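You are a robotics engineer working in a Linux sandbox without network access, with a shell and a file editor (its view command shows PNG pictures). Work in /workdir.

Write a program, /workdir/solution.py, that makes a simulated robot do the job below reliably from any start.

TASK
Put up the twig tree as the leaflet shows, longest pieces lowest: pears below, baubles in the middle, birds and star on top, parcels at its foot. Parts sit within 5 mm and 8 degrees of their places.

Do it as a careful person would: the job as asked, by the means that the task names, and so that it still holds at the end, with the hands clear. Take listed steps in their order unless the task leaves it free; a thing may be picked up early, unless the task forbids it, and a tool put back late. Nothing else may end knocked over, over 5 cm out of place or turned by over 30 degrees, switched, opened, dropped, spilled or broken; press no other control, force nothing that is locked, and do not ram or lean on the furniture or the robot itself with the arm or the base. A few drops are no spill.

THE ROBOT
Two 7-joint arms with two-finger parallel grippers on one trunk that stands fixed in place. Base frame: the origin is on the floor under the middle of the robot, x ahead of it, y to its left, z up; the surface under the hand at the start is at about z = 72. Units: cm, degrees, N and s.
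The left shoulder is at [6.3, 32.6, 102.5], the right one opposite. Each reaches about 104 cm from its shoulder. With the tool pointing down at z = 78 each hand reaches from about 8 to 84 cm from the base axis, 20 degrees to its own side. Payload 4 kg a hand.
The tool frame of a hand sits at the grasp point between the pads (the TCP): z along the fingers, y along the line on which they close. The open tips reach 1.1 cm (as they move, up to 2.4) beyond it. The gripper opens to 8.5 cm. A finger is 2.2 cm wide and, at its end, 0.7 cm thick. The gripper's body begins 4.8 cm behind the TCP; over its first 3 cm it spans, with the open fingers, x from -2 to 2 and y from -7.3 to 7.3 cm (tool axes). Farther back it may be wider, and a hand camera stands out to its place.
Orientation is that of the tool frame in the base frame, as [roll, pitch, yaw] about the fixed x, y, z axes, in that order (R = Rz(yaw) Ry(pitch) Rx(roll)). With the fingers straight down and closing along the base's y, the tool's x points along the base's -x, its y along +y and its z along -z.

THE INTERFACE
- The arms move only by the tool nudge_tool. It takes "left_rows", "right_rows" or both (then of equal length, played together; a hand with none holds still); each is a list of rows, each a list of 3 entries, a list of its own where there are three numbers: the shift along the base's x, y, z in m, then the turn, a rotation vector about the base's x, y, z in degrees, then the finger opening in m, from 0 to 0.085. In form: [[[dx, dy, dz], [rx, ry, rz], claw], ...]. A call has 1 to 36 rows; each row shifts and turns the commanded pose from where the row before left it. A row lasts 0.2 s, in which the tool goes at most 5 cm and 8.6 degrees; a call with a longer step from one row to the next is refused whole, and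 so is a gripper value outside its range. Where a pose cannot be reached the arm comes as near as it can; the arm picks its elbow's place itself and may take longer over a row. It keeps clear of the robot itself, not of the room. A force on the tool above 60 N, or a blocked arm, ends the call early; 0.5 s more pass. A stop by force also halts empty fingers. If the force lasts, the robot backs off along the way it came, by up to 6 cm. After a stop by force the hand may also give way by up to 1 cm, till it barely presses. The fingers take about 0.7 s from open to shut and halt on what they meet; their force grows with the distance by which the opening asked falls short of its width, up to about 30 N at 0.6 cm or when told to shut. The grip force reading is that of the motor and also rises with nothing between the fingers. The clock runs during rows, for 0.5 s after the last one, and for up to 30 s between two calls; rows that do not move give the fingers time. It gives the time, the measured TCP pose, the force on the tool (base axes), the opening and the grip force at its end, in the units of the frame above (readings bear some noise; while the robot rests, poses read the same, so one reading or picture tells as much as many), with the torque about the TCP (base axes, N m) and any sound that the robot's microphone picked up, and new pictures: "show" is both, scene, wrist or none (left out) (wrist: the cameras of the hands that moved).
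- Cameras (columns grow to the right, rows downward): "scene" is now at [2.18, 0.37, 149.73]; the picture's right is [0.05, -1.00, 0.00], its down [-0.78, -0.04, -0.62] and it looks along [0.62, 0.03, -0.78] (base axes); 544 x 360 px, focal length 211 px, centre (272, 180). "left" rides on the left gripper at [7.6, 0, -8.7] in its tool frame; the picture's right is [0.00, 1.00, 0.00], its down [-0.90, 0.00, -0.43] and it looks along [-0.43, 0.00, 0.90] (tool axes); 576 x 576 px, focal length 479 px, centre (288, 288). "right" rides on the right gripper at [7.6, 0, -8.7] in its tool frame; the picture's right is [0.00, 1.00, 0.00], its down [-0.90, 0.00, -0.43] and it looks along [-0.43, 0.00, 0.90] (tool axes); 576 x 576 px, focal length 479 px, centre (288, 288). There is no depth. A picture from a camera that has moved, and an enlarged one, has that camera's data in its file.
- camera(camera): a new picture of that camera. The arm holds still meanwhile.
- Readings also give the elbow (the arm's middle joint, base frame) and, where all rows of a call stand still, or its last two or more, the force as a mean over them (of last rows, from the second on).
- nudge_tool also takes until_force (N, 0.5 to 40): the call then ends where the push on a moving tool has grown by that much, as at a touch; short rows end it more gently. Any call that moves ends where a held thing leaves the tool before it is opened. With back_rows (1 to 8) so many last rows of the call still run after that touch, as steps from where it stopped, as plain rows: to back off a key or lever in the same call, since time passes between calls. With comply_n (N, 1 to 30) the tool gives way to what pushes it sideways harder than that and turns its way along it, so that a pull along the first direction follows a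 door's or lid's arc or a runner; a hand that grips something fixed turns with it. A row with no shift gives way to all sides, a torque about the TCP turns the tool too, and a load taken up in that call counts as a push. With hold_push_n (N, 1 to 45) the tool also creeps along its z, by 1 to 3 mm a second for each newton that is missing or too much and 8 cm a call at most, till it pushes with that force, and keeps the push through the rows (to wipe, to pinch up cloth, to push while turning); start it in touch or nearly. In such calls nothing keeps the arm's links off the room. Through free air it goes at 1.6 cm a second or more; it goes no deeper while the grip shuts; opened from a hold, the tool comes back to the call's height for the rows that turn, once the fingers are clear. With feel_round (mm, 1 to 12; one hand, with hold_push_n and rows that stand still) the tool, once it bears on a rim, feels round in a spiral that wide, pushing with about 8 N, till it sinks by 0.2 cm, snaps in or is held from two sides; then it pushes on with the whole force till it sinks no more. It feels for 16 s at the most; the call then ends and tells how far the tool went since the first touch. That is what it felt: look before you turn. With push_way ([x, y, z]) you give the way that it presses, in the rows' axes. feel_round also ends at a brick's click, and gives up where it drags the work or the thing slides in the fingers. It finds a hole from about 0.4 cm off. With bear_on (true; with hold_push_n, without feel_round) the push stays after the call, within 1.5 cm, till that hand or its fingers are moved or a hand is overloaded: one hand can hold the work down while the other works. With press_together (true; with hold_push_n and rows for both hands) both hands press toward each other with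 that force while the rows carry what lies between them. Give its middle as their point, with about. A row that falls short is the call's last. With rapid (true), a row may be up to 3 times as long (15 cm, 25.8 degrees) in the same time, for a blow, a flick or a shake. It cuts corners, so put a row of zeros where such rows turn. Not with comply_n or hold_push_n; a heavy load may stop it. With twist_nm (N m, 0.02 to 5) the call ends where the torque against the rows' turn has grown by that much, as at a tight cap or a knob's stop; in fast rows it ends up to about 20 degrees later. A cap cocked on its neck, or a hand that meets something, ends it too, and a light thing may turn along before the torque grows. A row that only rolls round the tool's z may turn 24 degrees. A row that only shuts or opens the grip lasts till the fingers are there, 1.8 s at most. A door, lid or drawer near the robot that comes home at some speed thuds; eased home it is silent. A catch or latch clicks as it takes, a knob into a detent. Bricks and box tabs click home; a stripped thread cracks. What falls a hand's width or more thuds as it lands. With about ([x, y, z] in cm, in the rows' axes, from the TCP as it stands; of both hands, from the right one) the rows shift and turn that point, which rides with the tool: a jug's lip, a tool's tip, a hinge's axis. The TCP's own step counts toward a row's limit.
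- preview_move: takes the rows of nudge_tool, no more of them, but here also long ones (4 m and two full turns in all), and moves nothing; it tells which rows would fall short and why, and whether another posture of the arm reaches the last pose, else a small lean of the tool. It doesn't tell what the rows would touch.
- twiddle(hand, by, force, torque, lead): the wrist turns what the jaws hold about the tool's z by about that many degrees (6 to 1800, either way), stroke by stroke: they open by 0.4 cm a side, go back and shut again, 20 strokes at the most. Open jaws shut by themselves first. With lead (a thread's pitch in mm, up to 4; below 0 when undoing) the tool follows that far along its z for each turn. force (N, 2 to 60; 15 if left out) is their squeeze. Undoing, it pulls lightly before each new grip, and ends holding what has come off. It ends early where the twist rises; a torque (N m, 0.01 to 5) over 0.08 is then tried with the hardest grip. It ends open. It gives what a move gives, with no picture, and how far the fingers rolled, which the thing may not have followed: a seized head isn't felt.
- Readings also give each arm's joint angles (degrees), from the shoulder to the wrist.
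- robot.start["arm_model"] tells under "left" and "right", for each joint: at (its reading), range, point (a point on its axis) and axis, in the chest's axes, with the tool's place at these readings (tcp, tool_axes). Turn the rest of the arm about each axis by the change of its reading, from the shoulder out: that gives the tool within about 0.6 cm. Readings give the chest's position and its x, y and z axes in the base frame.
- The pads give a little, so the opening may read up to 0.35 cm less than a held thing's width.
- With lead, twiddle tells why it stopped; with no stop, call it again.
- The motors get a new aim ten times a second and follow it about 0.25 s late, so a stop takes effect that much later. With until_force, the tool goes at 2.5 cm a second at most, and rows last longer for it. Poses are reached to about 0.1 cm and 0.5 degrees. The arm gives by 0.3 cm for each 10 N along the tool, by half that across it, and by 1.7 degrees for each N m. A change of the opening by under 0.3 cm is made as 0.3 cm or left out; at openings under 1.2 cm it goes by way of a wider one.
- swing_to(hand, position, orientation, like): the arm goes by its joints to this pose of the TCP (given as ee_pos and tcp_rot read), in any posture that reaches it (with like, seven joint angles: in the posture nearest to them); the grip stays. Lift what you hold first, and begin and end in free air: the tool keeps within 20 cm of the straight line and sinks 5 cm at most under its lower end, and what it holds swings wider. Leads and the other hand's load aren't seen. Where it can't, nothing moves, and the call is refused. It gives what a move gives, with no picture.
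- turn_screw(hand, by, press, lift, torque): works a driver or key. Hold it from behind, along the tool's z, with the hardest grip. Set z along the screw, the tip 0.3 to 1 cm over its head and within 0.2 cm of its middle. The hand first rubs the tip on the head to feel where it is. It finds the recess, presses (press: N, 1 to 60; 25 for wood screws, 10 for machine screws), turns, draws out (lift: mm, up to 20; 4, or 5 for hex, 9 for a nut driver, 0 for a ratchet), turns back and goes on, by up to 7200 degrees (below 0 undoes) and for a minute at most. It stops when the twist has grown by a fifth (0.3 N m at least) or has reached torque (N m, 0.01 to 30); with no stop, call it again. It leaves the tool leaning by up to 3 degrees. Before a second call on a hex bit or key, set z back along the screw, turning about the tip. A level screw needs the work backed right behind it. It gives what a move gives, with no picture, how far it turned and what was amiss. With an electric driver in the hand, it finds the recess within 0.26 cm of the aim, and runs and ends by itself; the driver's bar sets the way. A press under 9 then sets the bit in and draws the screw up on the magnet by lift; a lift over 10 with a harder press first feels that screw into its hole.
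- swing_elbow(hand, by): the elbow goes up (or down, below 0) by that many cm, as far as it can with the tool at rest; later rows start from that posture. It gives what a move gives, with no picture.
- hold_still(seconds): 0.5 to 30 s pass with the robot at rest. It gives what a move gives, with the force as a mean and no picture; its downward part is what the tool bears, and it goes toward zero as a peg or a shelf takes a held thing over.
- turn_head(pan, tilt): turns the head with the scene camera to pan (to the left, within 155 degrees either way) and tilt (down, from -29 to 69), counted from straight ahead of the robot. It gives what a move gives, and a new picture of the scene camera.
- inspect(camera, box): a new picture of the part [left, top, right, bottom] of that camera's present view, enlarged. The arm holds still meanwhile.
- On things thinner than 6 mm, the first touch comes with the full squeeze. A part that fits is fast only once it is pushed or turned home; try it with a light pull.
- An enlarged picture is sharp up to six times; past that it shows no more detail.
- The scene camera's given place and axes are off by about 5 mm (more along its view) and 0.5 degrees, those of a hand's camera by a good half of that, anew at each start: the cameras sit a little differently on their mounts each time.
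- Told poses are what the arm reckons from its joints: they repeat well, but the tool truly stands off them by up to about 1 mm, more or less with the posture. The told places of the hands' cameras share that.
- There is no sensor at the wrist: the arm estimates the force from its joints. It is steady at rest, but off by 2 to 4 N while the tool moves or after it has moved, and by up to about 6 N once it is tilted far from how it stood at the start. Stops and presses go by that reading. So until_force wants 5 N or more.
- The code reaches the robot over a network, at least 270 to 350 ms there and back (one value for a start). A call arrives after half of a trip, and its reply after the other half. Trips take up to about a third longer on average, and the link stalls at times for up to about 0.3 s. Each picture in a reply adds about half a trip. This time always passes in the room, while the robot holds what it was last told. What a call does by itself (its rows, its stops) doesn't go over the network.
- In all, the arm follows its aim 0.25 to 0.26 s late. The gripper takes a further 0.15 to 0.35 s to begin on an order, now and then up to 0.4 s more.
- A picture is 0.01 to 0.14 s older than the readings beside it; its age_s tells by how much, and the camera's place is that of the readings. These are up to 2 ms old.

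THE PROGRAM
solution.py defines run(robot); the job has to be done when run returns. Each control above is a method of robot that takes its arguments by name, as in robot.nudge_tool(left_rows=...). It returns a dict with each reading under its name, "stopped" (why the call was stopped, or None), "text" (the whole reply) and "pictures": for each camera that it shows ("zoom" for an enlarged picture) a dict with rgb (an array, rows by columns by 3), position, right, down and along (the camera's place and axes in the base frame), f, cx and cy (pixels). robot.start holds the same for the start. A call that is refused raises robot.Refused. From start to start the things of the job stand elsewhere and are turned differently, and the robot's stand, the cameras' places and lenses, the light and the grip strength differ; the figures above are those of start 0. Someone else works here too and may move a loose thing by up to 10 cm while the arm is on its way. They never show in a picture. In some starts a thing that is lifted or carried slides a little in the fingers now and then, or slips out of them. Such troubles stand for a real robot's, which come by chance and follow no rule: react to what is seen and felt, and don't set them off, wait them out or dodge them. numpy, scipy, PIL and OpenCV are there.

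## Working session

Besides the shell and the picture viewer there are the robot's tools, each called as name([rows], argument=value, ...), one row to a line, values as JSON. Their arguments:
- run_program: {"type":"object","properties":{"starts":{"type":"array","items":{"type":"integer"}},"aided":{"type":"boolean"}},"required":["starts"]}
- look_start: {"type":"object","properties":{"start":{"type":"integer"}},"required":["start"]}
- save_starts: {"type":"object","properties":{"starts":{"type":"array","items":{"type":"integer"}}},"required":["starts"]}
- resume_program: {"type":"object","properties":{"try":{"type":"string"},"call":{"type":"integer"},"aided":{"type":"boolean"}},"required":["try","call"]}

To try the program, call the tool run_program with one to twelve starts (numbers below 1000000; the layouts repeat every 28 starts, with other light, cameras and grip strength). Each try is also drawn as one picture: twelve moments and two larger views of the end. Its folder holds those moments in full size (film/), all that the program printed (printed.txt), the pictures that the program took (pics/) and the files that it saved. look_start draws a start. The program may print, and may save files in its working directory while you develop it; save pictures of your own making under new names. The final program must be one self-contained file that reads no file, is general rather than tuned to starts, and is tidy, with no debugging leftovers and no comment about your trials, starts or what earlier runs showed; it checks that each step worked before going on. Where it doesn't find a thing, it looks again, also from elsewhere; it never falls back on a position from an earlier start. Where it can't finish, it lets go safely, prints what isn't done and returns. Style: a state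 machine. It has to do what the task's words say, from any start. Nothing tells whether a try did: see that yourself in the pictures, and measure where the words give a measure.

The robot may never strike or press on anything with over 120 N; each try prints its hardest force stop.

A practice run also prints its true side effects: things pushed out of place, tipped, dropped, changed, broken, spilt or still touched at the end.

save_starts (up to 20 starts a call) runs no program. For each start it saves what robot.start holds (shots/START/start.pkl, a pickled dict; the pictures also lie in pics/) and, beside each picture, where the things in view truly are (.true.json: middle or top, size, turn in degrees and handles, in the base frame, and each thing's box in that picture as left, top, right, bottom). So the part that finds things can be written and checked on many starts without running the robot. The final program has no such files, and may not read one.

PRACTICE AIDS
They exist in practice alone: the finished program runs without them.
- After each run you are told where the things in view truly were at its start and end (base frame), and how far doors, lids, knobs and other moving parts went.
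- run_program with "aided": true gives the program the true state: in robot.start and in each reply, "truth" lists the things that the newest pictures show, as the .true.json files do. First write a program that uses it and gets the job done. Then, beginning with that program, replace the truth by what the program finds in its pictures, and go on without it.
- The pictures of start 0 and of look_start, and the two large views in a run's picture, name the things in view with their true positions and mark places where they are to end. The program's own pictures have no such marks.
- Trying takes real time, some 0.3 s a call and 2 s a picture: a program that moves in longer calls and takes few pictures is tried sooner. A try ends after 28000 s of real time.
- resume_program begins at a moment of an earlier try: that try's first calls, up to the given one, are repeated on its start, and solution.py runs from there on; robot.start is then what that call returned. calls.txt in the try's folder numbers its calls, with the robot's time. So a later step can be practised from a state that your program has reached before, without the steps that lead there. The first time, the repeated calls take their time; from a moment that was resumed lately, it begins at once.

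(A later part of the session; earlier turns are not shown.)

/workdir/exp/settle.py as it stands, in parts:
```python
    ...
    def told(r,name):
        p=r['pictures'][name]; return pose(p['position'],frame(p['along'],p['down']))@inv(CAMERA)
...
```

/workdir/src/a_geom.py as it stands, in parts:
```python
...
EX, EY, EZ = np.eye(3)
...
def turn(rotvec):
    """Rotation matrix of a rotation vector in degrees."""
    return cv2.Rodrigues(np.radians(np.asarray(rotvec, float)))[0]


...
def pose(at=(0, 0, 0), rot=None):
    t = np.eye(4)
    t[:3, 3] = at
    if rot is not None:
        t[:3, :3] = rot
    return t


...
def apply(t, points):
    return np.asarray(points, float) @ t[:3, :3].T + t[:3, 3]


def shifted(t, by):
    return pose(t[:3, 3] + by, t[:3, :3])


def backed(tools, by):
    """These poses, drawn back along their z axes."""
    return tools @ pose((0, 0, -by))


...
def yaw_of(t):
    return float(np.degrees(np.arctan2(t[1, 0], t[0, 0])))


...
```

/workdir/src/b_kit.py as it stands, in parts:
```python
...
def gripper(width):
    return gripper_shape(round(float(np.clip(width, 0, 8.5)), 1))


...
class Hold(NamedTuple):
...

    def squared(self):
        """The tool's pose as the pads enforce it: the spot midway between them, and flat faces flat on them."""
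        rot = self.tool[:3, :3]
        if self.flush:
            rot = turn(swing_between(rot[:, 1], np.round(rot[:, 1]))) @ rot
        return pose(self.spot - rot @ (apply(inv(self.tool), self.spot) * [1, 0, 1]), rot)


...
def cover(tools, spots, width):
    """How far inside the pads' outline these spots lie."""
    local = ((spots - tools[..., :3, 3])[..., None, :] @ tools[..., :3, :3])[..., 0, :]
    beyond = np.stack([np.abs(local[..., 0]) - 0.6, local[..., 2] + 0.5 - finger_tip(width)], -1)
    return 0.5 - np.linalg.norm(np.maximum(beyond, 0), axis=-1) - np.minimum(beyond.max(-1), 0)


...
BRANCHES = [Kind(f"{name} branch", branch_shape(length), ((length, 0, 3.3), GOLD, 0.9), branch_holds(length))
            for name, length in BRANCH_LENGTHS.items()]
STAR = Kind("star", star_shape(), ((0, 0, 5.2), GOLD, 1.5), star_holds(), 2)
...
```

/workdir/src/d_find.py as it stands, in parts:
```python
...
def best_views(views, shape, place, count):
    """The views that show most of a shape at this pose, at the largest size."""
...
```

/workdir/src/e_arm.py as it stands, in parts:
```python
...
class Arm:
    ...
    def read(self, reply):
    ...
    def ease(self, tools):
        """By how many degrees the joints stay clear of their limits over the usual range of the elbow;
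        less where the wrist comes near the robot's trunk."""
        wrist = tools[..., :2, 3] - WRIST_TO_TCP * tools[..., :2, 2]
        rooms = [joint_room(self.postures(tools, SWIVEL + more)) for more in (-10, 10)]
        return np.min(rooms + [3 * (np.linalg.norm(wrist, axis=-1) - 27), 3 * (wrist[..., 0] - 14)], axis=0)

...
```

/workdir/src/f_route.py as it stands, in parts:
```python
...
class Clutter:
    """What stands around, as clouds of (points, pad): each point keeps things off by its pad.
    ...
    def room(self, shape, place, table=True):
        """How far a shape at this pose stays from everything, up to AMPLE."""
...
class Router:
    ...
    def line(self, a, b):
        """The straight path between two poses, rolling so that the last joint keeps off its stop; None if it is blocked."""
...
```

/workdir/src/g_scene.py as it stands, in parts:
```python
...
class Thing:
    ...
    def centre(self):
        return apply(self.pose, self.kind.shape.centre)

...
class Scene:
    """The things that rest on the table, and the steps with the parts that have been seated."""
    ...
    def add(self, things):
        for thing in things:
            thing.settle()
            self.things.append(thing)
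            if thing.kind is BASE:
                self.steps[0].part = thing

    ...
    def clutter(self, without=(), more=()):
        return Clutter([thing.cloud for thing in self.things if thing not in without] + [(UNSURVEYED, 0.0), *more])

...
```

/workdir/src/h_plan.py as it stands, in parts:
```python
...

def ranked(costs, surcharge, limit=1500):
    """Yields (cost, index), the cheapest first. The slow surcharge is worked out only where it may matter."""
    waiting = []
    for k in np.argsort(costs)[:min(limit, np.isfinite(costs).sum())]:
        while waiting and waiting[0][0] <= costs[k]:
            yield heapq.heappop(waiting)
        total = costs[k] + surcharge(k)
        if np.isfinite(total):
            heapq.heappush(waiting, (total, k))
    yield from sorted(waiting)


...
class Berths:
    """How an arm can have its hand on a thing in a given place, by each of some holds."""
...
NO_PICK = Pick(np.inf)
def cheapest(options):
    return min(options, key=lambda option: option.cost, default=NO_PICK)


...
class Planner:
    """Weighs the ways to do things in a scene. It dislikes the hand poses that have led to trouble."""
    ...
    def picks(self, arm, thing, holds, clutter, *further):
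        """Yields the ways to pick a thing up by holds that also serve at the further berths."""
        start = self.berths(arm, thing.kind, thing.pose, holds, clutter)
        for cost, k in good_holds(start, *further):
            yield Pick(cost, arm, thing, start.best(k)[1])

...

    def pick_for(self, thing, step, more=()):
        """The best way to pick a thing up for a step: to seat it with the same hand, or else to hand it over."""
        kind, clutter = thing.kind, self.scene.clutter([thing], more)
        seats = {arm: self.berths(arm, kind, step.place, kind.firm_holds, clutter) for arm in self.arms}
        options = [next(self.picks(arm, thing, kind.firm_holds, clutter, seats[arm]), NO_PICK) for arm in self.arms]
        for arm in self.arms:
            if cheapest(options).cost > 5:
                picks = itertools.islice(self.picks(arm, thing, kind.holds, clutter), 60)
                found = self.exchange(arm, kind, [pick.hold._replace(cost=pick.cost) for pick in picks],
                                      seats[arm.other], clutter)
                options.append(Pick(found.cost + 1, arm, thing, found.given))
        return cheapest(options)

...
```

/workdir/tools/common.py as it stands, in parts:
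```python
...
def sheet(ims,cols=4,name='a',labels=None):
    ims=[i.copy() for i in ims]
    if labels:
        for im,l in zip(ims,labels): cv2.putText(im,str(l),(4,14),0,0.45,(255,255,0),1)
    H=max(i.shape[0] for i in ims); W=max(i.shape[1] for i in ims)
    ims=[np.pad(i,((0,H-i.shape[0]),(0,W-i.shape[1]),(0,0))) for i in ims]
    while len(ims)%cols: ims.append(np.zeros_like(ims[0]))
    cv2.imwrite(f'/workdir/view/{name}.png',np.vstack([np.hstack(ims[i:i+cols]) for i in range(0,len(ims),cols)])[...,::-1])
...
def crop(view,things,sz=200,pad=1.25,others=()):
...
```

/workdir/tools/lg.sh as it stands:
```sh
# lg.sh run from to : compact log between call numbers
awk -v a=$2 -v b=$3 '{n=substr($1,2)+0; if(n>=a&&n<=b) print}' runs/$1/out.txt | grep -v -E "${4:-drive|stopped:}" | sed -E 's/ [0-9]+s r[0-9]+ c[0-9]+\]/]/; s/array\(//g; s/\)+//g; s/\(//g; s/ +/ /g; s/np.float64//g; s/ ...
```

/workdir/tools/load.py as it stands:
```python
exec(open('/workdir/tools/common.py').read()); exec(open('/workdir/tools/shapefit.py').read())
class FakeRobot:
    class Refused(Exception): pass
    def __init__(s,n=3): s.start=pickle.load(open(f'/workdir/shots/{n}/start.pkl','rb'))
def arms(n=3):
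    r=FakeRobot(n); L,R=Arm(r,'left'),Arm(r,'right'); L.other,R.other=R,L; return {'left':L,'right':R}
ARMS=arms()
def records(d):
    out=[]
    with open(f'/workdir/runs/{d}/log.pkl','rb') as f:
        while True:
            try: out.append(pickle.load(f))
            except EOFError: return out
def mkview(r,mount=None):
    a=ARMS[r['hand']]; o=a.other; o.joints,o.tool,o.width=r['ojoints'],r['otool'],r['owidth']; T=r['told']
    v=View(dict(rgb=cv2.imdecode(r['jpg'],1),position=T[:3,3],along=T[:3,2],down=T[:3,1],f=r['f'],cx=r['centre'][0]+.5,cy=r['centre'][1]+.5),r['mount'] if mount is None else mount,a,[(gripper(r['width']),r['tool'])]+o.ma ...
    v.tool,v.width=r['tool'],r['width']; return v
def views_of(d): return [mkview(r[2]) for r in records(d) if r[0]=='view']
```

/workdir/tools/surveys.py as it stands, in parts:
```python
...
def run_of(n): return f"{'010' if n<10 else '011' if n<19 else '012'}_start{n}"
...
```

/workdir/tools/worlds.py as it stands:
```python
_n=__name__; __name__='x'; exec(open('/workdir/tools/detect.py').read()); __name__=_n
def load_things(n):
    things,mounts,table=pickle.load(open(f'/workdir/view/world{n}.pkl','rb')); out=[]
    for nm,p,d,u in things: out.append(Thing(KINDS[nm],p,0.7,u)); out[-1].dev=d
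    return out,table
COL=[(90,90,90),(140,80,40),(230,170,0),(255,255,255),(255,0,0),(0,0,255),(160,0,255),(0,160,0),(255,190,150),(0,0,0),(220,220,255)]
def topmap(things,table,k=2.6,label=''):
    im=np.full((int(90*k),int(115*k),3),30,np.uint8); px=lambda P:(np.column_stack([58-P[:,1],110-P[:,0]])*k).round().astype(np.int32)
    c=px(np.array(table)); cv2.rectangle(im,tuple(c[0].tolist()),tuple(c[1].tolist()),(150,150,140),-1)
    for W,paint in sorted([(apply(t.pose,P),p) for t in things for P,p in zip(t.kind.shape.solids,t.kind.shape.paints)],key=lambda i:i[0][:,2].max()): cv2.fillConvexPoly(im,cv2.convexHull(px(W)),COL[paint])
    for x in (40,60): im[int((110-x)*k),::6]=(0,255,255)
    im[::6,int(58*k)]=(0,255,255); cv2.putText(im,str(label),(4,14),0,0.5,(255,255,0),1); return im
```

```bash
cd /workdir; bash tools/lg.sh 015_start10 113 330 "drive|stopped:|== (CARRY|CHOOSE|VERIFY|PICK_UP|SEAT)|options" | cut -c1-200 | head -120
```

```text
[113] loc 2.3s | purple parcel v38:0.71/303 v39:0.92/217 [.08 .02 .13 0.7 0.4 0.0] | base v38:0.69/229 v39:0.76/260 [-.01 -.00 .01 0.1 0.2 0.1] cam[-.10 -.21 -.12 0.2 -0.2 -0.1]
[113] hover [0.06 0.05 0.27 0.18 0.27 -0.3 ]
[116] loc 1.5s | purple parcel v40:0.72/293 v41:0.93/217 [.00 .03 .00 0.6 -0.1 0.1] | base v40:0.69/228 v41:0.76/236 [-.01 .01 .03 -0.0 0.1 0.1] cam[-.19 -.20 -.12 0.2 -0.1 -0.0]
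[116] hover [-0.02 -0.01 -0.1 0.12 -0.34 -0.3 ]
[117] push None [-0. -0.03 -0.01 0.11 0.13 0.15] [-1.3 1.3 2.8]
[119] loc 1.4s | purple parcel v42:0.71/272 v43:0.87/161 [-.04 .02 -.05 0.6 0.1 0.0] | base v42:0.68/207 v43:0.70/194 [-.01 -.04 -.03 -0.0 0.2 0.1] cam[-.19 -.21 -.18 0.2 -0.0 -0.0]
[123] loc 2.4s | purple parcel v44:0.84/286 v45:0.90/265 [.07 .06 .08 0.4 -0.4 -0.1] | base v44:0.79/329 v45:0.80/294 [.03 .02 .08 0.0 0.1 -0.0] cam[-.19 -.17 -.13 0.2 -0.0 -0.1]
[123] SITS purple parcel [0.01 0.04 0.02 0.46 -0.15 -0.09]
[123] pick red parcel [55.07 -19.98 72. ] 0.3 right 2.4 3.8 [0. -0. -1.]
[125] loc 0.0s | red parcel v46:0.84/315 [-.20 -.04 -.04 0.1 0.1 0.0]
[127] grip right red parcel 2.4 2.4 [0.8 0.2 0.3]
[131] loc 0.1s | red parcel v47:0.82/272 [.16 .02 -.25 -0.4 0.7 0.1] | base v47:0.86/251 [.25 -.10 -.02 -0.0 -0.1 -0.0]
[135] loc 0.2s | red parcel v48:0.82/273 v49:0.92/191 [-.04 .02 .08 -0.3 -0.8 0.2] | base v48:0.74/214 v49:0.80/291 [.01 .02 -.04 -0.0 0.0 -0.2] cam[.07 -.10 -.02 0.1 0.1 0.1]
[135] hover [-0.06 -0.05 0.16 -0.07 -1.11 0.27]
[136] push None [0.03 0.04 0.04 0.07 0.08 0.27] [0.7 0.8 1.6]
[138] loc 0.2s | red parcel v50:0.83/241 v51:0.86/136 [.00 .03 -.01 -0.2 -0.0 0.4] | base v50:0.73/195 v51:0.80/246 [-.00 -.03 .01 -0.1 -0.1 -0.1] cam[.06 -.09 -.08 0.1 0.1 0.1]
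[142] loc 0.2s | red parcel v52:0.87/295 v53:0.85/272 [.03 -.01 .05 0.4 -0.1 -0.3] | base v52:0.86/291 v53:0.81/270 [.02 -.01 .04 -0.1 -0.0 0.1] cam[.06 -.06 -.02 0.0 0.2 0.1]
[142] SITS red parcel [-0.01 0.02 0.02 0.53 -0.03 0.17]
[142] pick long trunk piece [61. -2.84 74.2 ] 0.0 left 1.92 3.32 [0. 0. -1.]
[145] loc 0.0s | long trunk piece v54:0.75/187 [.04 .06 -.06 -0.1 0.0 0.0]
[147] grip left long trunk piece 1.92 1.92 [-1.3 -0.2 1.4]
[150] loc 0.1s | long trunk piece v55:0.74/156 [-.02 .01 -.07 0.1 -0.1 0.1] | base v55:0.91/310 [-.34 .14 -.01 0.0 0.2 0.1]
[154] loc 0.1s | long trunk piece v56:0.74/158 v57:0.74/92 [-.12 .01 -.08 0.1 0.6 0.2] | base v56:0.89/340 v57:0.88/286 [.03 -.02 -.01 0.0 0.1 -0.0] cam[-.17 -.16 -.09 0.2 -0.1 -0.0]
[154] hover [-0.17 -0.05 -0.07 0.11 0.44 0.21]
[155] push None [-0.03 -0.04 0.03 0.09 0.31 0.21] [-0.8 1.3 3.9]
[157] loc 0.1s | long trunk piece v58:0.74/151 v59:0.75/68 [.01 .01 -.01 0.1 -0.2 0.2] | base v58:0.88/342 v59:0.85/271 [-.04 -.01 -.00 0.1 0.1 -0.0] cam[-.16 -.17 -.05 0.2 -0.1 -0.1]
[161] loc 0.1s | long trunk piece v60:0.77/188 v61:0.77/80 [.02 .04 .02 -0.2 -0.1 -0.2] | base v60:0.88/329 v61:0.85/274 [.01 .05 .03 0.1 0.1 -0.0] cam[-.18 -.15 -.08 0.2 -0.1 -0.1]
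[161] SITS long trunk piece [-0.01 -0.02 0.01 -0.15 0.16 0.03]
[161] pick long branch [42.96 45.16 73.61] 1.0 left 1.3 2.7 [-0.31 -0.29 -0.91]
[163] loc 0.0s | long branch v62:0.75/135 [.00 -.04 -.07 -0.2 -0.0 -0.0]
[165] grip left long branch 1.3 1.32 [-0.2 0.5 1.8]
[168] loc 0.1s | long branch v63:0.82/160 [-.04 -.03 -.09 -0.6 1.3 -0.1] | long trunk piece v63:0.75/62 [.01 .01 -.05 0.1 -0.1 -0.2]
[172] loc 1.6s | long branch v64:0.80/161 v65:0.67/138 [-.01 .01 .02 -0.4 0.2 -0.2] | long trunk piece v64:0.72/68 v65:0.73/141 [-.02 -.06 .07 -0.2 0.2 0.2] cam[-.11 -.15 .01 0.3 -0.2 -0.1]
[172] hover [-0.05 0.05 0. 0.1 0.41 -0.4 ]
[173] push None [0.05 0.02 0.01 0.23 -0.24 -0.45] [-1. -0.7 3.7]
[175] loc 0.8s | long branch v66:0.79/160 v67:0.80/106 [.00 -.03 .01 -0.6 -0.0 0.0] | long trunk piece v66:0.77/63 v67:0.76/78 [.01 -.02 .06 -0.2 -0.1 0.1] cam[-.12 -.15 .00 0.2 -0.1 -0.1]
[179] loc 1.6s | long branch v68:0.75/125 v69:0.80/120 [.16 .04 -.01 0.2 2.5 0.2] | long trunk piece v68:0.84/162 v69:0.68/113 [.00 -.01 -.00 -0.2 1.0 -0.0] cam[-.13 -.13 -.00 0.2 -0.2 -0.0]
[179] SITS long branch [0.1 0. 0.01 0.13 2.25 0.04]
[179] pick long branch [30.28 22.88 73.7 ] 1.1 left 1.3 2.7 [-0.42 -0.14 -0.9 ]
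[182] loc 0.5s | long branch v70:0.57/130 [-.11 .06 .09 0.1 2.1 0.2]
[184] grip left long branch 1.3 1.27 [1.4 1.1 2.6]
[187] loc 0.1s | long branch v71:0.65/56 [-.09 -.01 -.05 -0.1 -0.1 0.0] | long trunk piece v71:0.93/166 [-.08 .02 -.04 0.0 0.4 0.0]
[191] loc 1.0s | long branch v72:0.61/57 v73:0.70/65 [.15 -.00 -.27 0.3 -1.7 -0.1] | long trunk piece v72:0.86/155 v73:0.73/147 [-.08 -.00 -.01 0.1 1.1 -0.1] cam[-.15 -.10 -.01 0.2 -0.0 -0.2]
[191] hover [0.21 0.02 -0.4 0.66 -1.65 0.38]
[194] loc 1.1s | long branch v74:0.63/55 v75:0.65/70 [.04 .00 -.06 0.3 0.2 0.0] | long trunk piece v74:0.86/155 v75:0.72/151 [-.12 -.00 -.06 -0.0 1.1 -0.0] cam[-.15 -.11 -.02 0.2 -0.1 -0.1]
[194] hover [0.02 -0.02 0.03 0.02 -0.04 -0.02]
[195] push None [0.1 -0.02 -0.02 -0.04 -0.09 0.03] [-2.1 2.6 4.6]
[197] loc 1.0s | long branch v76:0.62/50 v77:0.70/32 [.02 -.01 .01 0.1 -0.3 0.1] | long trunk piece v76:0.84/119 v77:0.74/116 [-.10 .01 -.06 0.1 0.6 -0.1] cam[-.14 -.15 .01 0.2 -0.0 -0.1]
[201] loc 0.1s | long branch v78:0.75/119 v79:0.78/135 [.11 -.02 -.02 0.2 1.8 0.1] | long trunk piece v78:0.93/134 v79:0.70/115 [-.09 .02 -.04 0.1 0.1 -0.1] cam[-.14 -.15 .04 0.2 -0.1 -0.0]
[201] SITS long branch [0.1 -0.01 0.01 0.05 1.36 0.31]
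[201] pick medium trunk piece [46.29 -3.52 74.2 ] 0.1 right 1.92 3.32 [0. 0. -1.]
[205] loc 0.0s | medium trunk piece v80:0.85/203 [-.07 .15 -.06 -0.0 -0.1 0.0]
[207] grip right medium trunk piece 1.92 1.92 [1.9 1.2 -1.1]
[210] loc 0.1s | medium trunk piece v81:0.75/182 [.01 -.02 -.12 0.1 -0.2 0.1] | long trunk piece v81:0.81/77 [.12 -.21 .05 0.1 -0.0 0.4]
[214] loc 0.1s | medium trunk piece v82:0.74/181 v83:0.79/96 [-.08 .00 -.05 0.3 0.4 0.1] | long trunk piece v82:0.81/68 v83:0.70/84 [.00 .01 .02 0.2 0.0 -0.4] cam[-.12 .00 .03 -0.0 -0.1 -0.0]
[214] hover [-0.09 -0.01 -0.11 0.3 0.67 0.21]
[215] push None [0.04 0.01 -0.05 -0.22 0.1 0.27] [1.8 0.9 1.6]
[217] loc 0.1s | medium trunk piece v84:0.70/181 v85:0.82/152 [.01 -.01 .01 0.2 -0.1 0.1] | long trunk piece v84:0.81/54 v85:0.71/71 [-.00 .04 -.01 0.2 0.1 -0.1] cam[-.11 .00 -.01 -0.0 -0.1 -0.0]
[221] loc 0.1s | medium trunk piece v86:0.77/204 v87:0.85/226 [-.00 -.03 .02 0.1 0.2 -0.1] | long trunk piece v86:0.87/49 v87:0.68/71 [.00 .02 -.00 0.2 0.3 -0.0] cam[-.12 .02 -.02 -0.0 -0.1 -0.0]
[221] SITS medium trunk piece [0.02 0.02 0.02 -0.07 0.27 0.23]
[221] pick medium branch [81.98 35.3 73.53] 2.6 left 1.3 2.7 [0.51 0.11 -0.85]
[223] loc 0.0s | medium branch v88:0.65/134 [-.03 .11 .21 -1.0 3.2 -0.2]
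[225] grip left medium branch 1.3 1.27 [-2.4 1.8 1.7]
[229] loc 0.1s | medium branch v89:0.77/84 [-.01 .00 -.10 0.2 -0.4 -0.1] | medium trunk piece v89:0.77/201 [.27 .08 -.02 -0.3 -0.1 -0.1]
[234] loc 0.7s | medium branch v90:0.72/85 v91:0.78/120 [.13 .00 -.19 0.2 -1.5 0.1] | medium trunk piece v90:0.76/189 v91:0.74/165 [-.06 .02 .02 0.0 0.1 0.1] cam[-.03 -.17 .00 0.3 -0.0 0.0]
[234] hover [0.1 -0.02 -0.25 -0.18 -1.68 -0.16]
[237] loc 0.1s | medium branch v92:0.70/87 v93:0.80/120 [.02 .00 -.02 0.2 -0.2 0.0] | medium trunk piece v92:0.81/194 v93:0.73/168 [.01 -.04 -.01 -0.1 0.0 -0.0] cam[-.02 -.18 .03 0.3 -0.0 0.0]
[237] hover [0.02 -0.05 -0. -0.05 -0.02 0.33]
[238] push None [0.03 0.02 -0.01 -0.19 -0.12 -0.16] [-1. 1.3 3.7]
[240] loc 1.0s | medium branch v94:0.76/66 v95:0.85/100 [.12 .01 -.07 0.3 -0.3 -0.1] | medium trunk piece v94:0.73/154 v95:0.71/119 [.06 -.00 -.11 0.0 0.1 0.6] cam[-.07 -.22 -.11 0.4 0.1 -0.1]
[244] loc 0.6s | medium branch v96:0.79/118 v97:0.81/108 [.08 -.00 .06 0.2 2.8 0.5] | medium trunk piece v96:0.82/167 v97:0.76/140 [-.05 -.00 .11 -0.0 1.3 -0.1] cam[-.02 -.18 -.06 0.3 0.0 -0.1]
[244] SITS medium branch [0.08 0.01 0. 0.23 2.49 -0.21]
[244] pick medium branch [57.1 47.53 73.48] 0.8 left 0.7 2.0999999999999996 [0. 0.07 -1. ]
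[247] loc 0.4s | medium branch v98:0.60/130 [-.02 -.08 -.04 1.7 0.9 0.9]
[249] grip left medium branch 0.7 0.73 [1. -1. 7.8]
[250] == PUT_DOWN 
[255] loc 0.4s | medium branch v99:0.23/129 [-.36 .72 -.05 -0.3 -4.1 0.4]
[255] !! TROUBLE the medium branch is not where it was
[255] == RECOVER 
[256] == LOOK_AGAIN 
[264] loc 1.3s | medium branch v103:0.21/133 v101:0.44/145 v102:0.15/133 v100:0.41/143 [-.20 1.01 -.63 -3.0 -15.1 -3.3]
[264] found ['medium branch', 0.54, [49.69, 48.67, 72.69]] of 1
[264] pick medium branch [49.69 48.67 72.75] 4.0 left 0.7 2.0999999999999996 [0.14 -0.15 -0.98]
[267] loc 0.0s | medium branch v104:0.69/102 [.02 .05 .11 1.0 -0.1 -0.2]
[269] grip left medium branch 0.7 0.73 [-1.8 0.9 1.2]
[270] == HAND_OVER medium branch
[273] loc 0.0s | medium branch v105:0.74/61 [-.08 .07 .04 0.0 -0.0 0.9]
[278] loc 0.1s | medium branch v106:0.83/143 v107:0.64/60 [.25 .05 -.00 0.2 0.2 -0.5] cam[.07 -.13 -.05 0.1 0.0 -0.0]
[280] grip right medium branch 1.3 1.32 [0.5 2.8 -2.3]
[293] loc 0.1s | medium branch v108:0.74/63 [-.07 .02 .08 0.1 0.5 -0.1] | medium trunk piece v108:0.82/177 [-.25 -.05 .05 0.1 0.5 0.0]
[297] loc 1.1s | medium branch v109:0.62/63 v110:0.72/122 [.01 .01 -.04 -0.1 -0.5 0.1] | medium trunk piece v109:0.83/163 v110:0.77/157 [-.12 .00 -.00 0.1 1.4 0.0] cam[-.09 -.02 .04 0.0 -0.1 0.2]
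[297] hover [0. 0.04 -0.05 -0.12 -0.88 0.32]
[298] push None [-0.03 -0.02 -0.03 -0.18 0.14 -0.13] [0.4 0.7 0.9]
[300] loc 0.1s | medium branch v111:0.72/51 v112:0.85/115 [.04 .03 -.03 0.0 -0.4 -0.3] | medium trunk piece v111:0.82/124 v112:0.76/121 [-.06 .02 -.12 -0.0 0.9 -0.2] cam[-.06 -.05 -.01 0.0 -0.1 0.1]
[304] loc 0.1s | medium branch v113:0.82/124 v114:0.77/143 [.21 .02 -.03 -0.0 1.5 0.2] | medium trunk piece v113:0.83/142 v114:0.73/146 [-.18 -.02 -.05 0.0 0.1 -0.0] cam[-.06 -.05 -.06 0.1 -0.1 0.1]
[304] SITS medium branch [0.09 -0.01 0.02 -0.1 1.18 -0.09]
[304] pick short trunk piece [53.63 -3.19 73.6 ] 0.3 left 1.92 3.32 [0. 0. -1.]
[308] loc 0.6s | short trunk piece v115:0.59/237 [.22 .09 .15 0.0 -0.1 -0.0]
[310] grip left short trunk piece 1.92 1.92 [-0.8 -0.4 2.6]
[313] loc 0.6s | short trunk piece v116:0.64/197 [-.20 -.00 .29 0.1 -0.1 -0.1] | medium trunk piece v116:0.56/75 [.21 .14 -.01 0.0 -0.0 0.1]
[317] loc 0.9s | short trunk piece v117:0.63/198 v118:0.69/105 [-.00 -.01 .00 -0.0 -0.0 0.0] | medium trunk piece v117:0.54/67 v118:0.70/174 [.03 .00 -.02 -0.0 0.1 0.2] cam[-.16 -.14 -.05 0.2 -0.2 0.1
[317] hover [0.12 -0. 0.05 -0.5 -0.07 0.3 ]
[318] push None [-0.05 0.01 -0.01 -0.04 0.02 -0.24] [-2.1 0.2 3.2]
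[320] loc 1.7s | short trunk piece v119:0.61/196 v120:0.71/142 [-.03 -.02 .03 -0.1 0.2 -0.0] | medium trunk piece v119:0.63/52 v120:0.72/123 [-.05 -.03 .03 0.2 0.3 0.2] cam[-.15 -.12 -.06 0.2 -0.1 -0.
[324] loc 0.7s | short trunk piece v121:0.75/224 v122:0.71/205 [.05 -.01 -.00 -0.2 -0.3 -0.0] | medium trunk piece v121:0.76/50 v122:0.70/120 [-.02 .05 .02 0.3 0.1 -0.2] cam[-.15 -.12 -.01 0.2 -0.1 -0
[324] SITS short trunk piece [-0.02 -0.02 -0.03 -0.18 -0.1 -0.31]
[324] pick short branch [73.31 48.69 72.74] 5.3 left 0.7 2.0999999999999996 [0.2 -0.09 -0.98]
[326] loc 0.0s | short branch v123:0.70/118 [.16 -.06 -.07 -0.5 0.1 -0.4]
[328] grip left short branch 0.7 0.84 [-1.5 0.3 3. ]
[329] == HAND_OVER short branch
```

```bash
cd /workdir; bash tools/lg.sh 015_start10 330 700 "drive|stopped:|== (CARRY|CHOOSE|VERIFY|PICK_UP|SEAT)|options|loc |grip" | cut -c1-140 | head -80; cat exp/hard.py; cat src/a_geom.py | sed -n 1,231p | grep -n "^def \|^class \|    def " 
```

```text
[350] hover [-0.05 0.02 0.04 0.36 0.34 -0.14]
[351] push None [0.04 -0.02 -0.01 -0.14 -0.08 0.3 ] [1.5 2.1 -0.6]
[357] SITS short branch [0.07 0. -0.01 0.33 0.99 1.42]
[357] pick short branch [70.2 24.63 72.73] 0.5 left 0.7 2.0999999999999996 [-0.01 0.14 -0.99]
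[362] == PUT_DOWN 
[367] pick short branch [45.57 43.65 72.7 ] 9.2 right 0.6 2.0 [0.61 0.36 -0.7 ]
[374] == HAND_OVER short branch
[395] hover [0.15 0.07 -0.06 0.68 -0.36 -0.29]
[396] push None [0.01 0. -0.08 -0.04 0.01 0.17] [-0.4 0.3 2.5]
[402] SITS short branch [0.09 0.02 0.01 0.39 1.11 0.39]
[402] pick star [74.93 -5.65 73.6 ] 0.2 right 1.2 2.5999999999999996 [0.16 0.2 -0.97]
[417] hover [-0.01 -0.08 0.17 -0.22 -0. -0.18]
[418] push None [0.04 0.01 -0.02 -0.24 0.08 -0.21] [1.2 1.5 1.5]
[424] SITS star [0.01 -0.01 -0.02 0.03 -0.17 -0.01]
[424] pick pear [66.57 -21.38 72. ] 0.2 right 2.76 4.16 [-0.2 0.16 -0.97]
[435] hover [-0.03 0.05 -0.09 -0.16 -0.53 0. ]
[436] push None [0.03 -0.01 -0.12 0.31 -0.04 0.03] [2. 0.9 -0.3]
[442] SITS pear [-0.02 -0.03 -0.01 -0.3 1.15 0. ]
[442] pick pear [62.54 -14.46 72. ] 0.2 left 2.76 4.16 [-0.02 -0.26 -0.97]
[446] !! TROUBLE the pear is not where it was
[446] == RECOVER pear
[447] == LOOK_AGAIN pear
[457] found ['pear', 0.76, [57.45, -8.86, 72.03]] of 1
[457] pick pear [57.45 -8.86 72. ] 0.4 left 2.76 4.16 [-0.03 -0.26 -0.97]
[471] hover [0.01 0.01 0.09 0.38 0.35 -0.13]
[472] push None [-0.04 -0.07 -0.05 -0.15 0.41 0.33] [-1.5 0.3 3.8]
[478] SITS pear [0. 0.01 -0.08 0.36 1.16 -0. ]
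[478] pick bauble [69.18 -14.76 71.99] 0.2 right 2.6 4.0 [-0.12 0.23 -0.97]
[490] hover [-0.06 0.08 -0.11 0.19 0.3 -0.37]
[491] push None [0.02 -0. -0.07 0.18 -0.26 0.12] [2.8 1.2 0.3]
[497] SITS bauble [-0.02 0.04 -0. 2.2 1.43 -0.03]
[497] pick bauble [82.29 -20.95 72. ] 0.2 right 2.6 4.0 [0.23 0.12 -0.97]
[509] hover [-0.05 -0.07 0.13 -0.34 -0.51 -0.18]
[510] push None [0.05 0.03 -0.07 -0.2 0.05 -0.15] [2.3 0.1 -0.1]
[516] SITS bauble [-0.02 0.04 -0.02 -1.91 0.87 0.01]
[516] pick bird [55.86 -12.25 72.08] 0.2 left 2.1 3.5 [-0.08 -0.25 -0.97]
[531] hover [-0.14 -0.07 0.17 -1.23 1.89 0.95]
[532] push None [-0.05 -0.04 -0.04 -0.24 -0.05 -0.06] [0.3 0.3 5.1]
[538] SITS bird [-0.05 0.03 0.02 0.3 1.1 -0.13]
[538] pick bird [57.06 -26.35 72.1 ] 0.2 right 2.1 3.5 [-0.08 0.25 -0.97]
[552] hover [-0.05 0.06 0.22 0.82 1.49 0.01]
[553] push None [-0.03 0.05 -0.03 -0.19 -0.45 0.07] [0.9 0.1 -0.1]
[559] SITS bird [-0.02 -0.02 0.02 -0.77 1.01 -0.66]
[559] == INSPECT bird
[569] INSPECT red parcel True [0.06 0.04 0.01 0.1 -1.3 0.03]
[569] INSPECT white parcel True [-0.03 -0.01 0.01 -0.36 -1.19 -0.2 ]
[569] INSPECT purple parcel True [-0.01 -0. 0.02 0.06 -0.42 0.07]
[569] INSPECT long trunk piece True [0.01 0.01 0.02 -0.11 -0.04 -0.59]
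[569] INSPECT long branch True [0.13 0.02 -0.02 -0.1 0.99 0.12]
[569] INSPECT long branch True [0.12 -0.04 -0.07 0.56 1. 0.45]
[569] INSPECT medium trunk piece True [0. -0. -0.04 -0.28 0.14 0.58]
[569] INSPECT medium branch True [0.11 0.03 -0.01 0.43 1.31 -0.74]
[569] INSPECT medium branch True [0.1 -0.02 -0.02 0.46 1.05 -0.06]
[569] INSPECT short trunk piece True [0.02 -0.03 -0.04 -0.37 -0.15 -0.84]
[569] INSPECT short branch True [0.13 0. -0.02 0.23 0.7 -0.24]
[569] INSPECT short branch True [0.09 0.03 -0.02 0.84 0.59 0.15]
[569] INSPECT star True [0.04 -0.04 -0.02 -0.02 -0.17 0.2 ]
[569] INSPECT pear True [-0.06 -0.05 -0.06 -0.42 1.41 0.01]
[569] INSPECT pear True [-0.07 -0.06 -0.05 -0.61 1.39 0.01]
[569] INSPECT bauble True [0.03 0.04 -0.03 0.09 -0.04 0. ]
[569] INSPECT bauble True [-0.02 -0.03 -0.11 -0.04 0.21 0. ]
[569] INSPECT bird True [-0.09 -0. 0. -0.37 0.92 0.08]
[569] INSPECT bird True [0.01 0.02 0.04 0.5 1.51 -0.44]
[569] == FINISH bird
exec(open('/workdir/tools/worlds.py').read().replace("_n=__name__","_n='q'")); exec(open('/workdir/tools/load.py').read().split('\n',1)[1]) if 'ARMS' not in globals() else 0
for n,kind,near in ((6,BRANCHES[1],(60,18)),(16,STAR,(82,2)),(19,BRANCHES[2],(99,27))):
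    th,table=load_things(n); sc=Scene(); sc.table=table; sc.add(th)
    t=min((t for t in th if t.kind is kind),key=lambda t:np.linalg.norm(t.centre[:2]-near)); cl=sc.clutter([t]+[sc.base]*(n==16)); out=[]
    print(n,t.pose[:3,3].round(1),t.pose[2,:3].round(2))
    for arm in ARMS.values():
        B=Berths(arm,kind,t.pose,kind.holds,cl,lambda a,T:0)
        for k,h in enumerate(kind.holds):
            for tw in range(len(kind.twins)):
                T=B.tools[k,tw]
                if T[2,2]>-0.2: continue
                cov=cover(T,apply(t.pose@kind.twins[tw],h.spot),h.width); e=min(arm.ease(T),arm.ease(backed(T,7)))
                if cov<-0.2 or e<-15: continue
                room=min(cl.room(gripper(h.gape),x,table=False) for x in (T,backed(T,1),backed(T,3),shifted(T,2*EZ),shifted(T,4.5*EZ),backed(T,7))); ar=cl.arm_room(arm.spine(arm.postures(T)))
                out.append((min(cov-.12,room-.12,(e-1)/20,(ar-1.5)/4),arm.name,np.round(h.spot,1),h.width,round(h.gape,1),f'cov {cov:.2f} room {room:.2f} ease {e:.0f} arm {ar:.1f}',T[:3,2].round(2)))
    for o in sorted(out,key=lambda o:-o[0])[:4]: print('  ',round(o[0],2),*o[1:])
18:class Trouble(Exception):
29:def unit(v):
34:def turn(rotvec):
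39:def turn_vector(rot):
43:def angle(a, b):
48:def swing_between(a, b):
53:def pose(at=(0, 0, 0), rot=None):
61:def yawed(yaw, at=(0, 0, 0)):
65:def inv(t):
69:def apply(t, points):
73:def shifted(t, by):
77:def backed(tools, by):
82:def frame(z, y):
89:def gap(a, b):
95:def yaw_of(t):
99:def levelled(t, pivot=(0, 0, 0)):
104:def wrap(degrees):
108:def bearing(azimuth, elevation=0.0):
113:def directions(count):
121:def farthest(points, count):
130:def ring(radius, z, count=24, x=0.0):
135:def square(half, z, x=0.0, y=0.0):
140:def box(low, high, rounding=0.0):
150:def ball(centre, radius, count=80):
154:def rod(a, b, radius_a, radius_b, count=12):
159:def lathe(profile, count=24, x=0.0):
164:def rim(loop, normal=EZ):
169:class Shape:
175:    def __init__(self, solids, marks=(), blind=(), frail=()):
192:    def _planes(points):
199:    def heights(self, points):
205:    def crossings(self, eye, points):
215:    def skin(self, spacing):
```

```bash
cd /workdir; cat > exp/t4.py <<'E'
__name__='x'; exec(open('/workdir/tools/worlds.py').read())
ims=[]
for n,kind,near in ((6,BRANCHES[1],(60,18)),(16,STAR,(82,2)),(19,BRANCHES[2],(99,27))):
    th,table=load_things(n); V=views_of(run_of(n)); S=V[1:13]+V[14:]; m=pickle.load(open(f'/workdir/view/world{n}.pkl','rb'))[1]
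    for v in S: v.pose=v.told@m[v.hand.name=='right']
    t=min((t for t in th if t.kind is kind),key=lambda t:np.linalg.norm(t.centre[:2]-near))
    print(n,t.pose.round(2)[:3].tolist(),[(o.kind.name,o.pose[:3,3].round(1).tolist(),round(yaw_of(o.pose))) for o in th if o.kind.flat])
    for v in best_views(S,*t.solid,4)[:4]: ims.append(crop(v,[t.solid],300,2.5))
    while len(ims)%4: ims.append(ims[-1]*0)
sheet(ims,4)
E
python3 exp/t4.py
```

```text
6 [[0.82, 0.03, 0.57, 56.68], [-0.3, 0.88, 0.38, 18.8], [-0.49, -0.48, 0.73, 73.35]] [('branch rack', [62.2, 24.0, 72.1], -180), ('trunk holder', [64.7, -14.9, 71.9], 172), ('base', [64.7, 3.4, 71.9], 114), ('leaflet', [80.1, -0.0, 72.0], 0)]
16 [[-0.89, 0.09, 0.45, 80.37], [0.46, 0.01, 0.89, -0.59], [0.08, 1.0, -0.05, 72.63]] [('branch rack', [65.2, 36.9, 72.1], -171), ('trunk holder', [68.1, -5.3, 71.8], -180), ('base', [74.5, 10.3, 71.8], 90), ('leaflet', [85.0, 10.2, 71.9], 0)]
19 [[0.4, -0.06, 0.91, 96.9], [0.89, -0.19, -0.4, 25.87], [0.2, 0.98, -0.03, 72.53]] [('branch rack', [67.2, 24.1, 72.1], 0), ('trunk holder', [68.2, -15.4, 71.9], -180), ('base', [71.4, 3.0, 71.9], -93), ('leaflet', [84.1, 0.9, 71.9], -1)]
```

View /workdir/view/a.png

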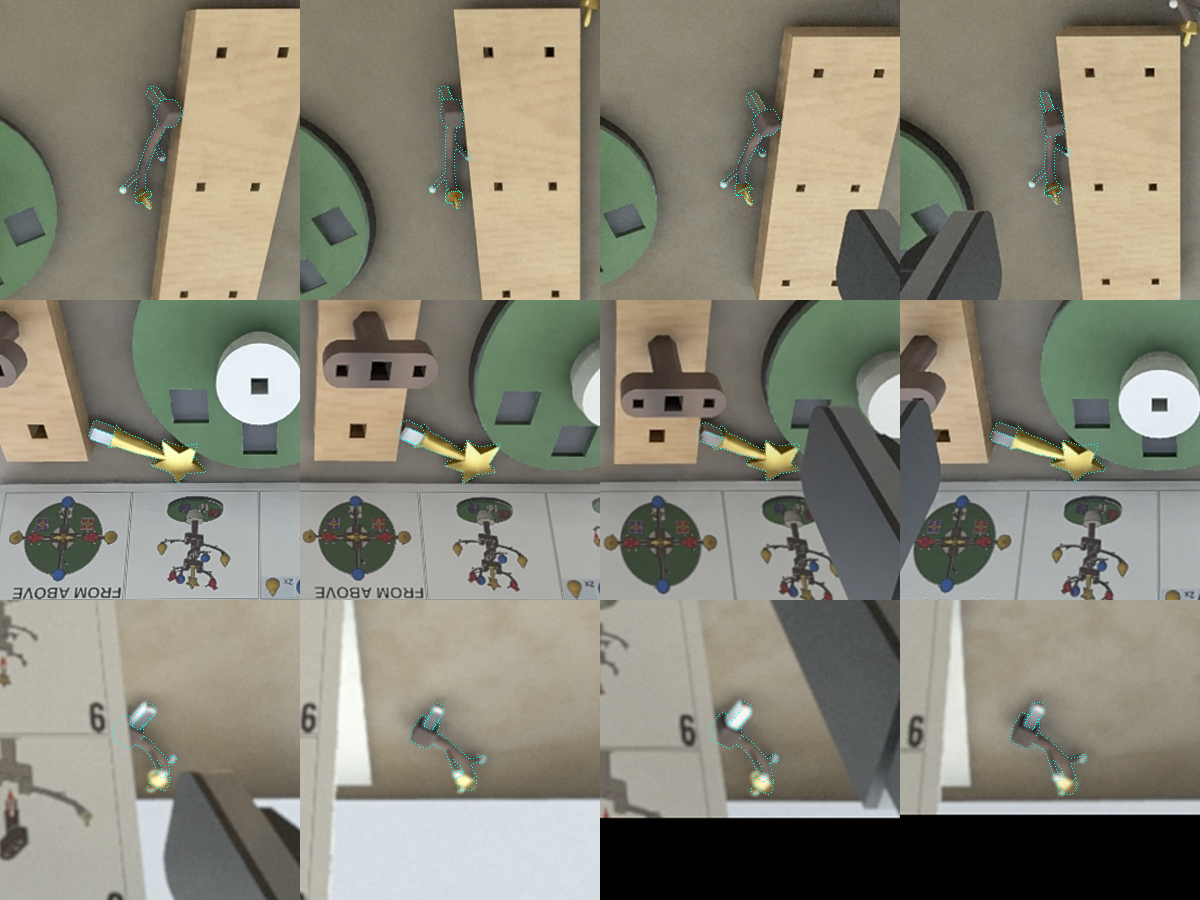

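```bash
cd /workdir; sleep 200; cat /tmp/a.txt /tmp/b.txt | sort -n | cut -c1-200; sed -n 165,231p src/a_geom.py
```

```text
0 71s [65. 13.] [47. 13.] put 2 ho 4 swing2 rows2403 elbow42 insp4 The tree is up.
1 45s [43.  7.] [43.  7.] put 1 ho 2 swing2 elbow23 rows2235 insp4 The tree is up.
2 63s [58. -1.] [58. -1.] put 1 ho 3 swing2 rows2263 elbow15 insp4 The tree is up.
3 49s [47. -8.] [47. -8.] put 0 ho 3 swing2 elbow33 rows2241 insp4 The tree is up.
4 40s [67.  5.] [55.  3.] put 2 ho 3 swing2 rows2363 elbow28 insp4 The tree is up.
5 83s [68.  3.] [54.  3.] put 3 ho 2 swing2 rows2393 elbow24 insp4 The tree is up.
6 26s [65.  3.] [57.  1.] put 1 ho 1 swing2 rows1243 elbow17 Not in place: medium branch, short trunk piece, sh TROUBLE the medium branch cannot be gripped where it lies
7 56s [71. -6.] [53. -6.] put 3 ho 3 swing2 rows2551 elbow42 insp4 The tree is up.
8 29s [61. -1.] [61. -1.] put 1 ho 2 swing2 elbow20 rows2367 insp4 The tree is up.
9 66s [61.  2.] [61.  2.] put 2 ho 2 swing3 rows2462 elbow25 insp4 The tree is up.
10 50s [61. 11.] [49. 11.] put 3 ho 2 swing2 rows2388 elbow27 insp4 The tree is up.
    """The sides of a closed loop, as marks on a face with this normal."""
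    return [(a, b, normal) for a, b in zip(loop, np.roll(loop, -1, axis=0))]


class Shape:
    """A rigid thing: convex solids, each (points, paint), and marks, each (end, end, face normal).

    The `blind` solids cover what is behind them but show no edges; the `frail` ones give way to a touch.
    """

    def __init__(self, solids, marks=(), blind=(), frail=()):
        self.solids = [np.asarray(points, float) for points, _ in solids]
        self.paints = np.array([paint for _, paint in solids])
        self.marks = np.array(marks, float).reshape(-1, 3, 3)
        self.blind = set(blind)
        self.firm = [k for k in range(len(solids)) if k not in frail]
        self.points = np.vstack(self.solids)
        self.firm_points = np.vstack([self.solids[k] for k in self.firm])
        self.centre = (self.points.min(0) + self.points.max(0)) / 2
        self.half = np.ptp(self.points, axis=0) / 2
        self.radius = np.linalg.norm(self.points - self.centre, axis=1).max()
        planes = [self._planes(points) for points in self.solids]
        self.first_plane = np.cumsum([0] + [len(p) for p in planes])[:-1]
        self.planes = np.vstack(planes).astype(np.float32)
        self._skins = {}

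    @staticmethod
    def _planes(points):
        planes = np.unique(ConvexHull(points).equations.round(3), axis=0)
        if len(planes) > 48:
            normals = np.vstack([directions(42), np.eye(3), -np.eye(3)])
            planes = np.column_stack([normals, -(points @ normals.T).max(0)])
        return planes

    def heights(self, points):
        """How far each point lies outside the firm solids, at least (below 0: inside)."""
        over = self.planes[:, :3] @ np.asarray(points, np.float32).T + self.planes[:, 3:]
        ends = np.r_[self.first_plane, len(over)]
        return np.min([over[ends[k]:ends[k + 1]].max(0) for k in self.firm], axis=0)

    def crossings(self, eye, points):
        """Where the sight lines (0 at the eye, 1 at the points) enter each solid; inf where they miss it."""
        height = self.planes[:, :3] @ eye.astype(np.float32) + self.planes[:, 3]
        rate = (points - eye).astype(np.float32) @ self.planes[:, :3].T
        rate[np.abs(rate) < 1e-9] = 1e-9
        t = -height / rate
        enter = np.maximum.reduceat(np.where(rate < 0, t, np.float32(0)), self.first_plane, axis=1)
        leave = np.minimum.reduceat(np.where(rate > 0, t, np.float32(1e9)), self.first_plane, axis=1)
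        return np.where((0 < enter) & (enter < leave), enter, np.inf)

    def skin(self, spacing):
        """Points spread over the outer surface, about this far apart."""
        if spacing not in self._skins:
            cloud = []
            for points in (self.solids[k] for k in self.firm):
                for a, b, c in points[ConvexHull(points).simplices]:
                    sides = np.linalg.norm([b - c, c - a, a - b], axis=1)
                    a, b, c = np.array([a, b, c])[np.argsort(sides)]
                    along = np.linspace(0, 1, int(sides.max() / spacing * 2) + 2)[:, None, None]
                    across = np.linspace(0, 1, int(sides.min() / spacing * 2) + 2)[None, :, None]
                    cloud.append((a + along * (b - a + across * (c - b))).reshape(-1, 3))
            cloud = np.vstack(cloud)
            cloud = cloud[np.unique(np.floor(cloud / spacing).astype(int), axis=0, return_index=True)[1]]
            self._skins[spacing] = cloud[self.heights(cloud) > -0.05]
        return self._skins[spacing]
```

```bash
cd /workdir; python3 - <<'E'
p='/workdir/src/b_kit.py'; s=open(p).read()
s=s.replace('''    def squared(self):
''','''    def varied(self, rng):
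        """A hold a little off this one. The closing pads will turn and push the thing into line."""
        tilt = pose(self.spot, turn(rng.normal(0, 7, 3))) @ pose(np.negative(self.spot))
        return self._replace(tool=tilt @ self.tool @ pose(rng.normal(0, (0.35, 0.15, 0.15))), firm=False, flush=False)

    def squared(self):
''')
open(p,'w').write(s)
p='/workdir/src/h_plan.py'; s=open(p).read()
s=s.replace("def ranked(costs, surcharge, limit=1500):","def ranked(costs, surcharge, limit=6000):")
s=s.replace('''    def pick_for(self, thing, step, more=()):
''','''    def makeshift_pick(self, thing):
        """For a thing in a tight spot: the best of many holds that differ a little from the usual ones from above."""
        ups = [thing.pose[2, :3] @ hold.tool[:3, :3] for hold in thing.kind.holds]
        usual = [hold for hold, up in zip(thing.kind.holds, ups) if up[2] < -0.4 and abs(up[1]) < 0.5]
        rng = np.random.default_rng(len(self.failed))
        holds = [hold.varied(rng) for hold in itertools.islice(itertools.cycle(usual), 15000)]
        return cheapest(next(self.picks(arm, thing, holds, self.scene.clutter()), NO_PICK) for arm in self.arms if holds)

    def pick_for(self, thing, step, more=()):
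''')
open(p,'w').write(s)
E
cat > exp/t5.py <<'E'
__name__='x'; exec(open('/workdir/tools/worlds.py').read())
for n,kind,near in ((6,BRANCHES[1],(60,18)),(16,STAR,(82,2)),(19,BRANCHES[2],(99,27))):
    th,table=load_things(n); sc=Scene(); sc.table=table; sc.add(th)
    t=min((t for t in th if t.kind is kind),key=lambda t:np.linalg.norm(t.centre[:2]-near))
    if n==16: sc.things.remove(sc.base)
    P=Planner(sc,list(ARMS.values())); t0=time.process_time(); p=P.makeshift_pick(t); print(n,round(time.process_time()-t0,1),p.cost)
    if p.arm:
        h=p.hold; T=t.pose@h.tool; cl=sc.clutter([t]); arm=p.arm
        print('  ',arm.name,np.round(h.spot,1),h.width,h.gape,'cov',cover(T,apply(t.pose,h.spot),h.width).round(2),'room',[round(cl.room(gripper(h.gape),x,table=False),2) for x in (T,backed(T,1),backed(T,3),shifted(T,2*EZ),backed(T,7))],'ease',arm.ease(T).round(),T[:3,2].round(2),T[:3,1].round(2))
E
python3 exp/t5.py
```

```text
6 4.5 4.750693073653514
   left [3.6 0.  1.4] 0.7 1.4 cov 0.19 room [0.18, 0.58, 2.02, 0.92, 3.0] ease 25.0 [ 0.08  0.3  -0.95] [-0.11 -0.95 -0.3 ]
16 3.2 inf
19 1.9 4.997350552320318
   left [ 0.   0.  -1.1] 0.6 2.0 cov 0.44 room [0.44, 0.79, 1.7, 0.46, 3.0] ease 17.0 [ 0.65 -0.45 -0.62] [-0.62 -0.78 -0.07]
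```

```bash
cd /workdir; cat > exp/t6.py <<'E'
__name__='x'; exec(open('/workdir/tools/worlds.py').read())
n,kind,near=(16,STAR,(82,2))
th,table=load_things(n); sc=Scene(); sc.table=table; sc.add(th); sc.things.remove(sc.base)
t=min((t for t in th if t.kind is kind),key=lambda t:np.linalg.norm(t.centre[:2]-near))
print([(o.kind.name,o.centre.round(0)) for o in sc.things if np.linalg.norm(o.centre-t.centre)<18])
ups = [t.pose[2, :3] @ hold.tool[:3, :3] for hold in kind.holds]
usual = [hold for hold, up in zip(kind.holds, ups) if up[2] < -0.4 and abs(up[1]) < 0.5]; print(len(usual),collections.Counter(h.spot for h in usual))
rng=np.random.default_rng(0); holds = [hold.varied(rng) for hold in itertools.islice(itertools.cycle(usual), 15000)]
near=[o for o in sc.things if np.linalg.norm(o.centre-t.centre)<22]; cls=[Clutter([o.cloud]) for o in near]
for arm in ARMS.values():
    B=Berths(arm,kind,t.pose,holds,sc.clutter(),lambda a,T:0); ks=np.flatnonzero(np.isfinite(B.costs[:,0])); out=[]
    for k in ks[:2500]:
        T=B.tools[k,0]; h=holds[k]; r=[c.room(gripper(h.gape),T,table=False) for c in cls]; out.append((min(r),near[int(np.argmin(r))].kind.name,h.spot,h.gape,T[:3,2].round(2),T[:3,1].round(2),np.round(r,1)))
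    print(arm.name,len(ks))
    for o in sorted(out,key=lambda o:-o[0])[:4]: print('  ',*o)
E
python3 exp/t6.py
```

```text
[('trunk holder', array([68., -5., 73.])), ('bauble', array([ 82., -15.,  73.])), ('long trunk piece', array([72., -5., 77.])), ('star', array([82.,  2., 73.]))]
56 Counter({(0, 0, 5.88): 36, (0, 0, -1.1): 12, (0, 0, 1.5): 8})
left 3
   0.001959513872861862 star (0, 0, 1.5) 1.9 [ 0.14 -0.7  -0.7 ] [ 0.92 -0.17  0.36] [1.7 0.2 3.  3.  3.  3.  0. ]
   -0.9019750952720642 long trunk piece (0, 0, -1.1) 2.4 [ 0.42  0.21 -0.88] [ 0.84 -0.45  0.29] [-0.3  2.3  3.  -0.9  3.   3.   0.4]
   -1.6350146532058716 long trunk piece (0, 0, -1.1) 2.4 [ 0.47  0.27 -0.84] [-0.81  0.5  -0.29] [-0.3  2.1  3.  -1.6  2.6  1.8  0.3]
right 2278
   -0.45532697439193726 trunk holder (0, 0, -1.1) 2.4 [ 0.17  0.29 -0.94] [-0.88  0.47 -0.01] [-0.5  1.1  3.  -0.3  3.   2.8 -0. ]
   -0.4662783741950989 trunk holder (0, 0, -1.1) 2.4 [ 0.24  0.08 -0.97] [-0.92  0.33 -0.2 ] [-0.5  1.9  3.  -0.   3.   3.   0.2]
   -0.4879792332649231 long trunk piece (0, 0, -1.1) 1.7 [ 0.3   0.23 -0.92] [-0.86  0.49 -0.16] [-0.5  2.3  3.  -0.5  3.   2.9 -0.2]
   -0.5026653409004211 trunk holder (0, 0, -1.1) 2.4 [ 0.28  0.12 -0.95] [-0.83  0.53 -0.18] [-0.5  1.9  3.   0.4  3.   3.   0.1]
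```

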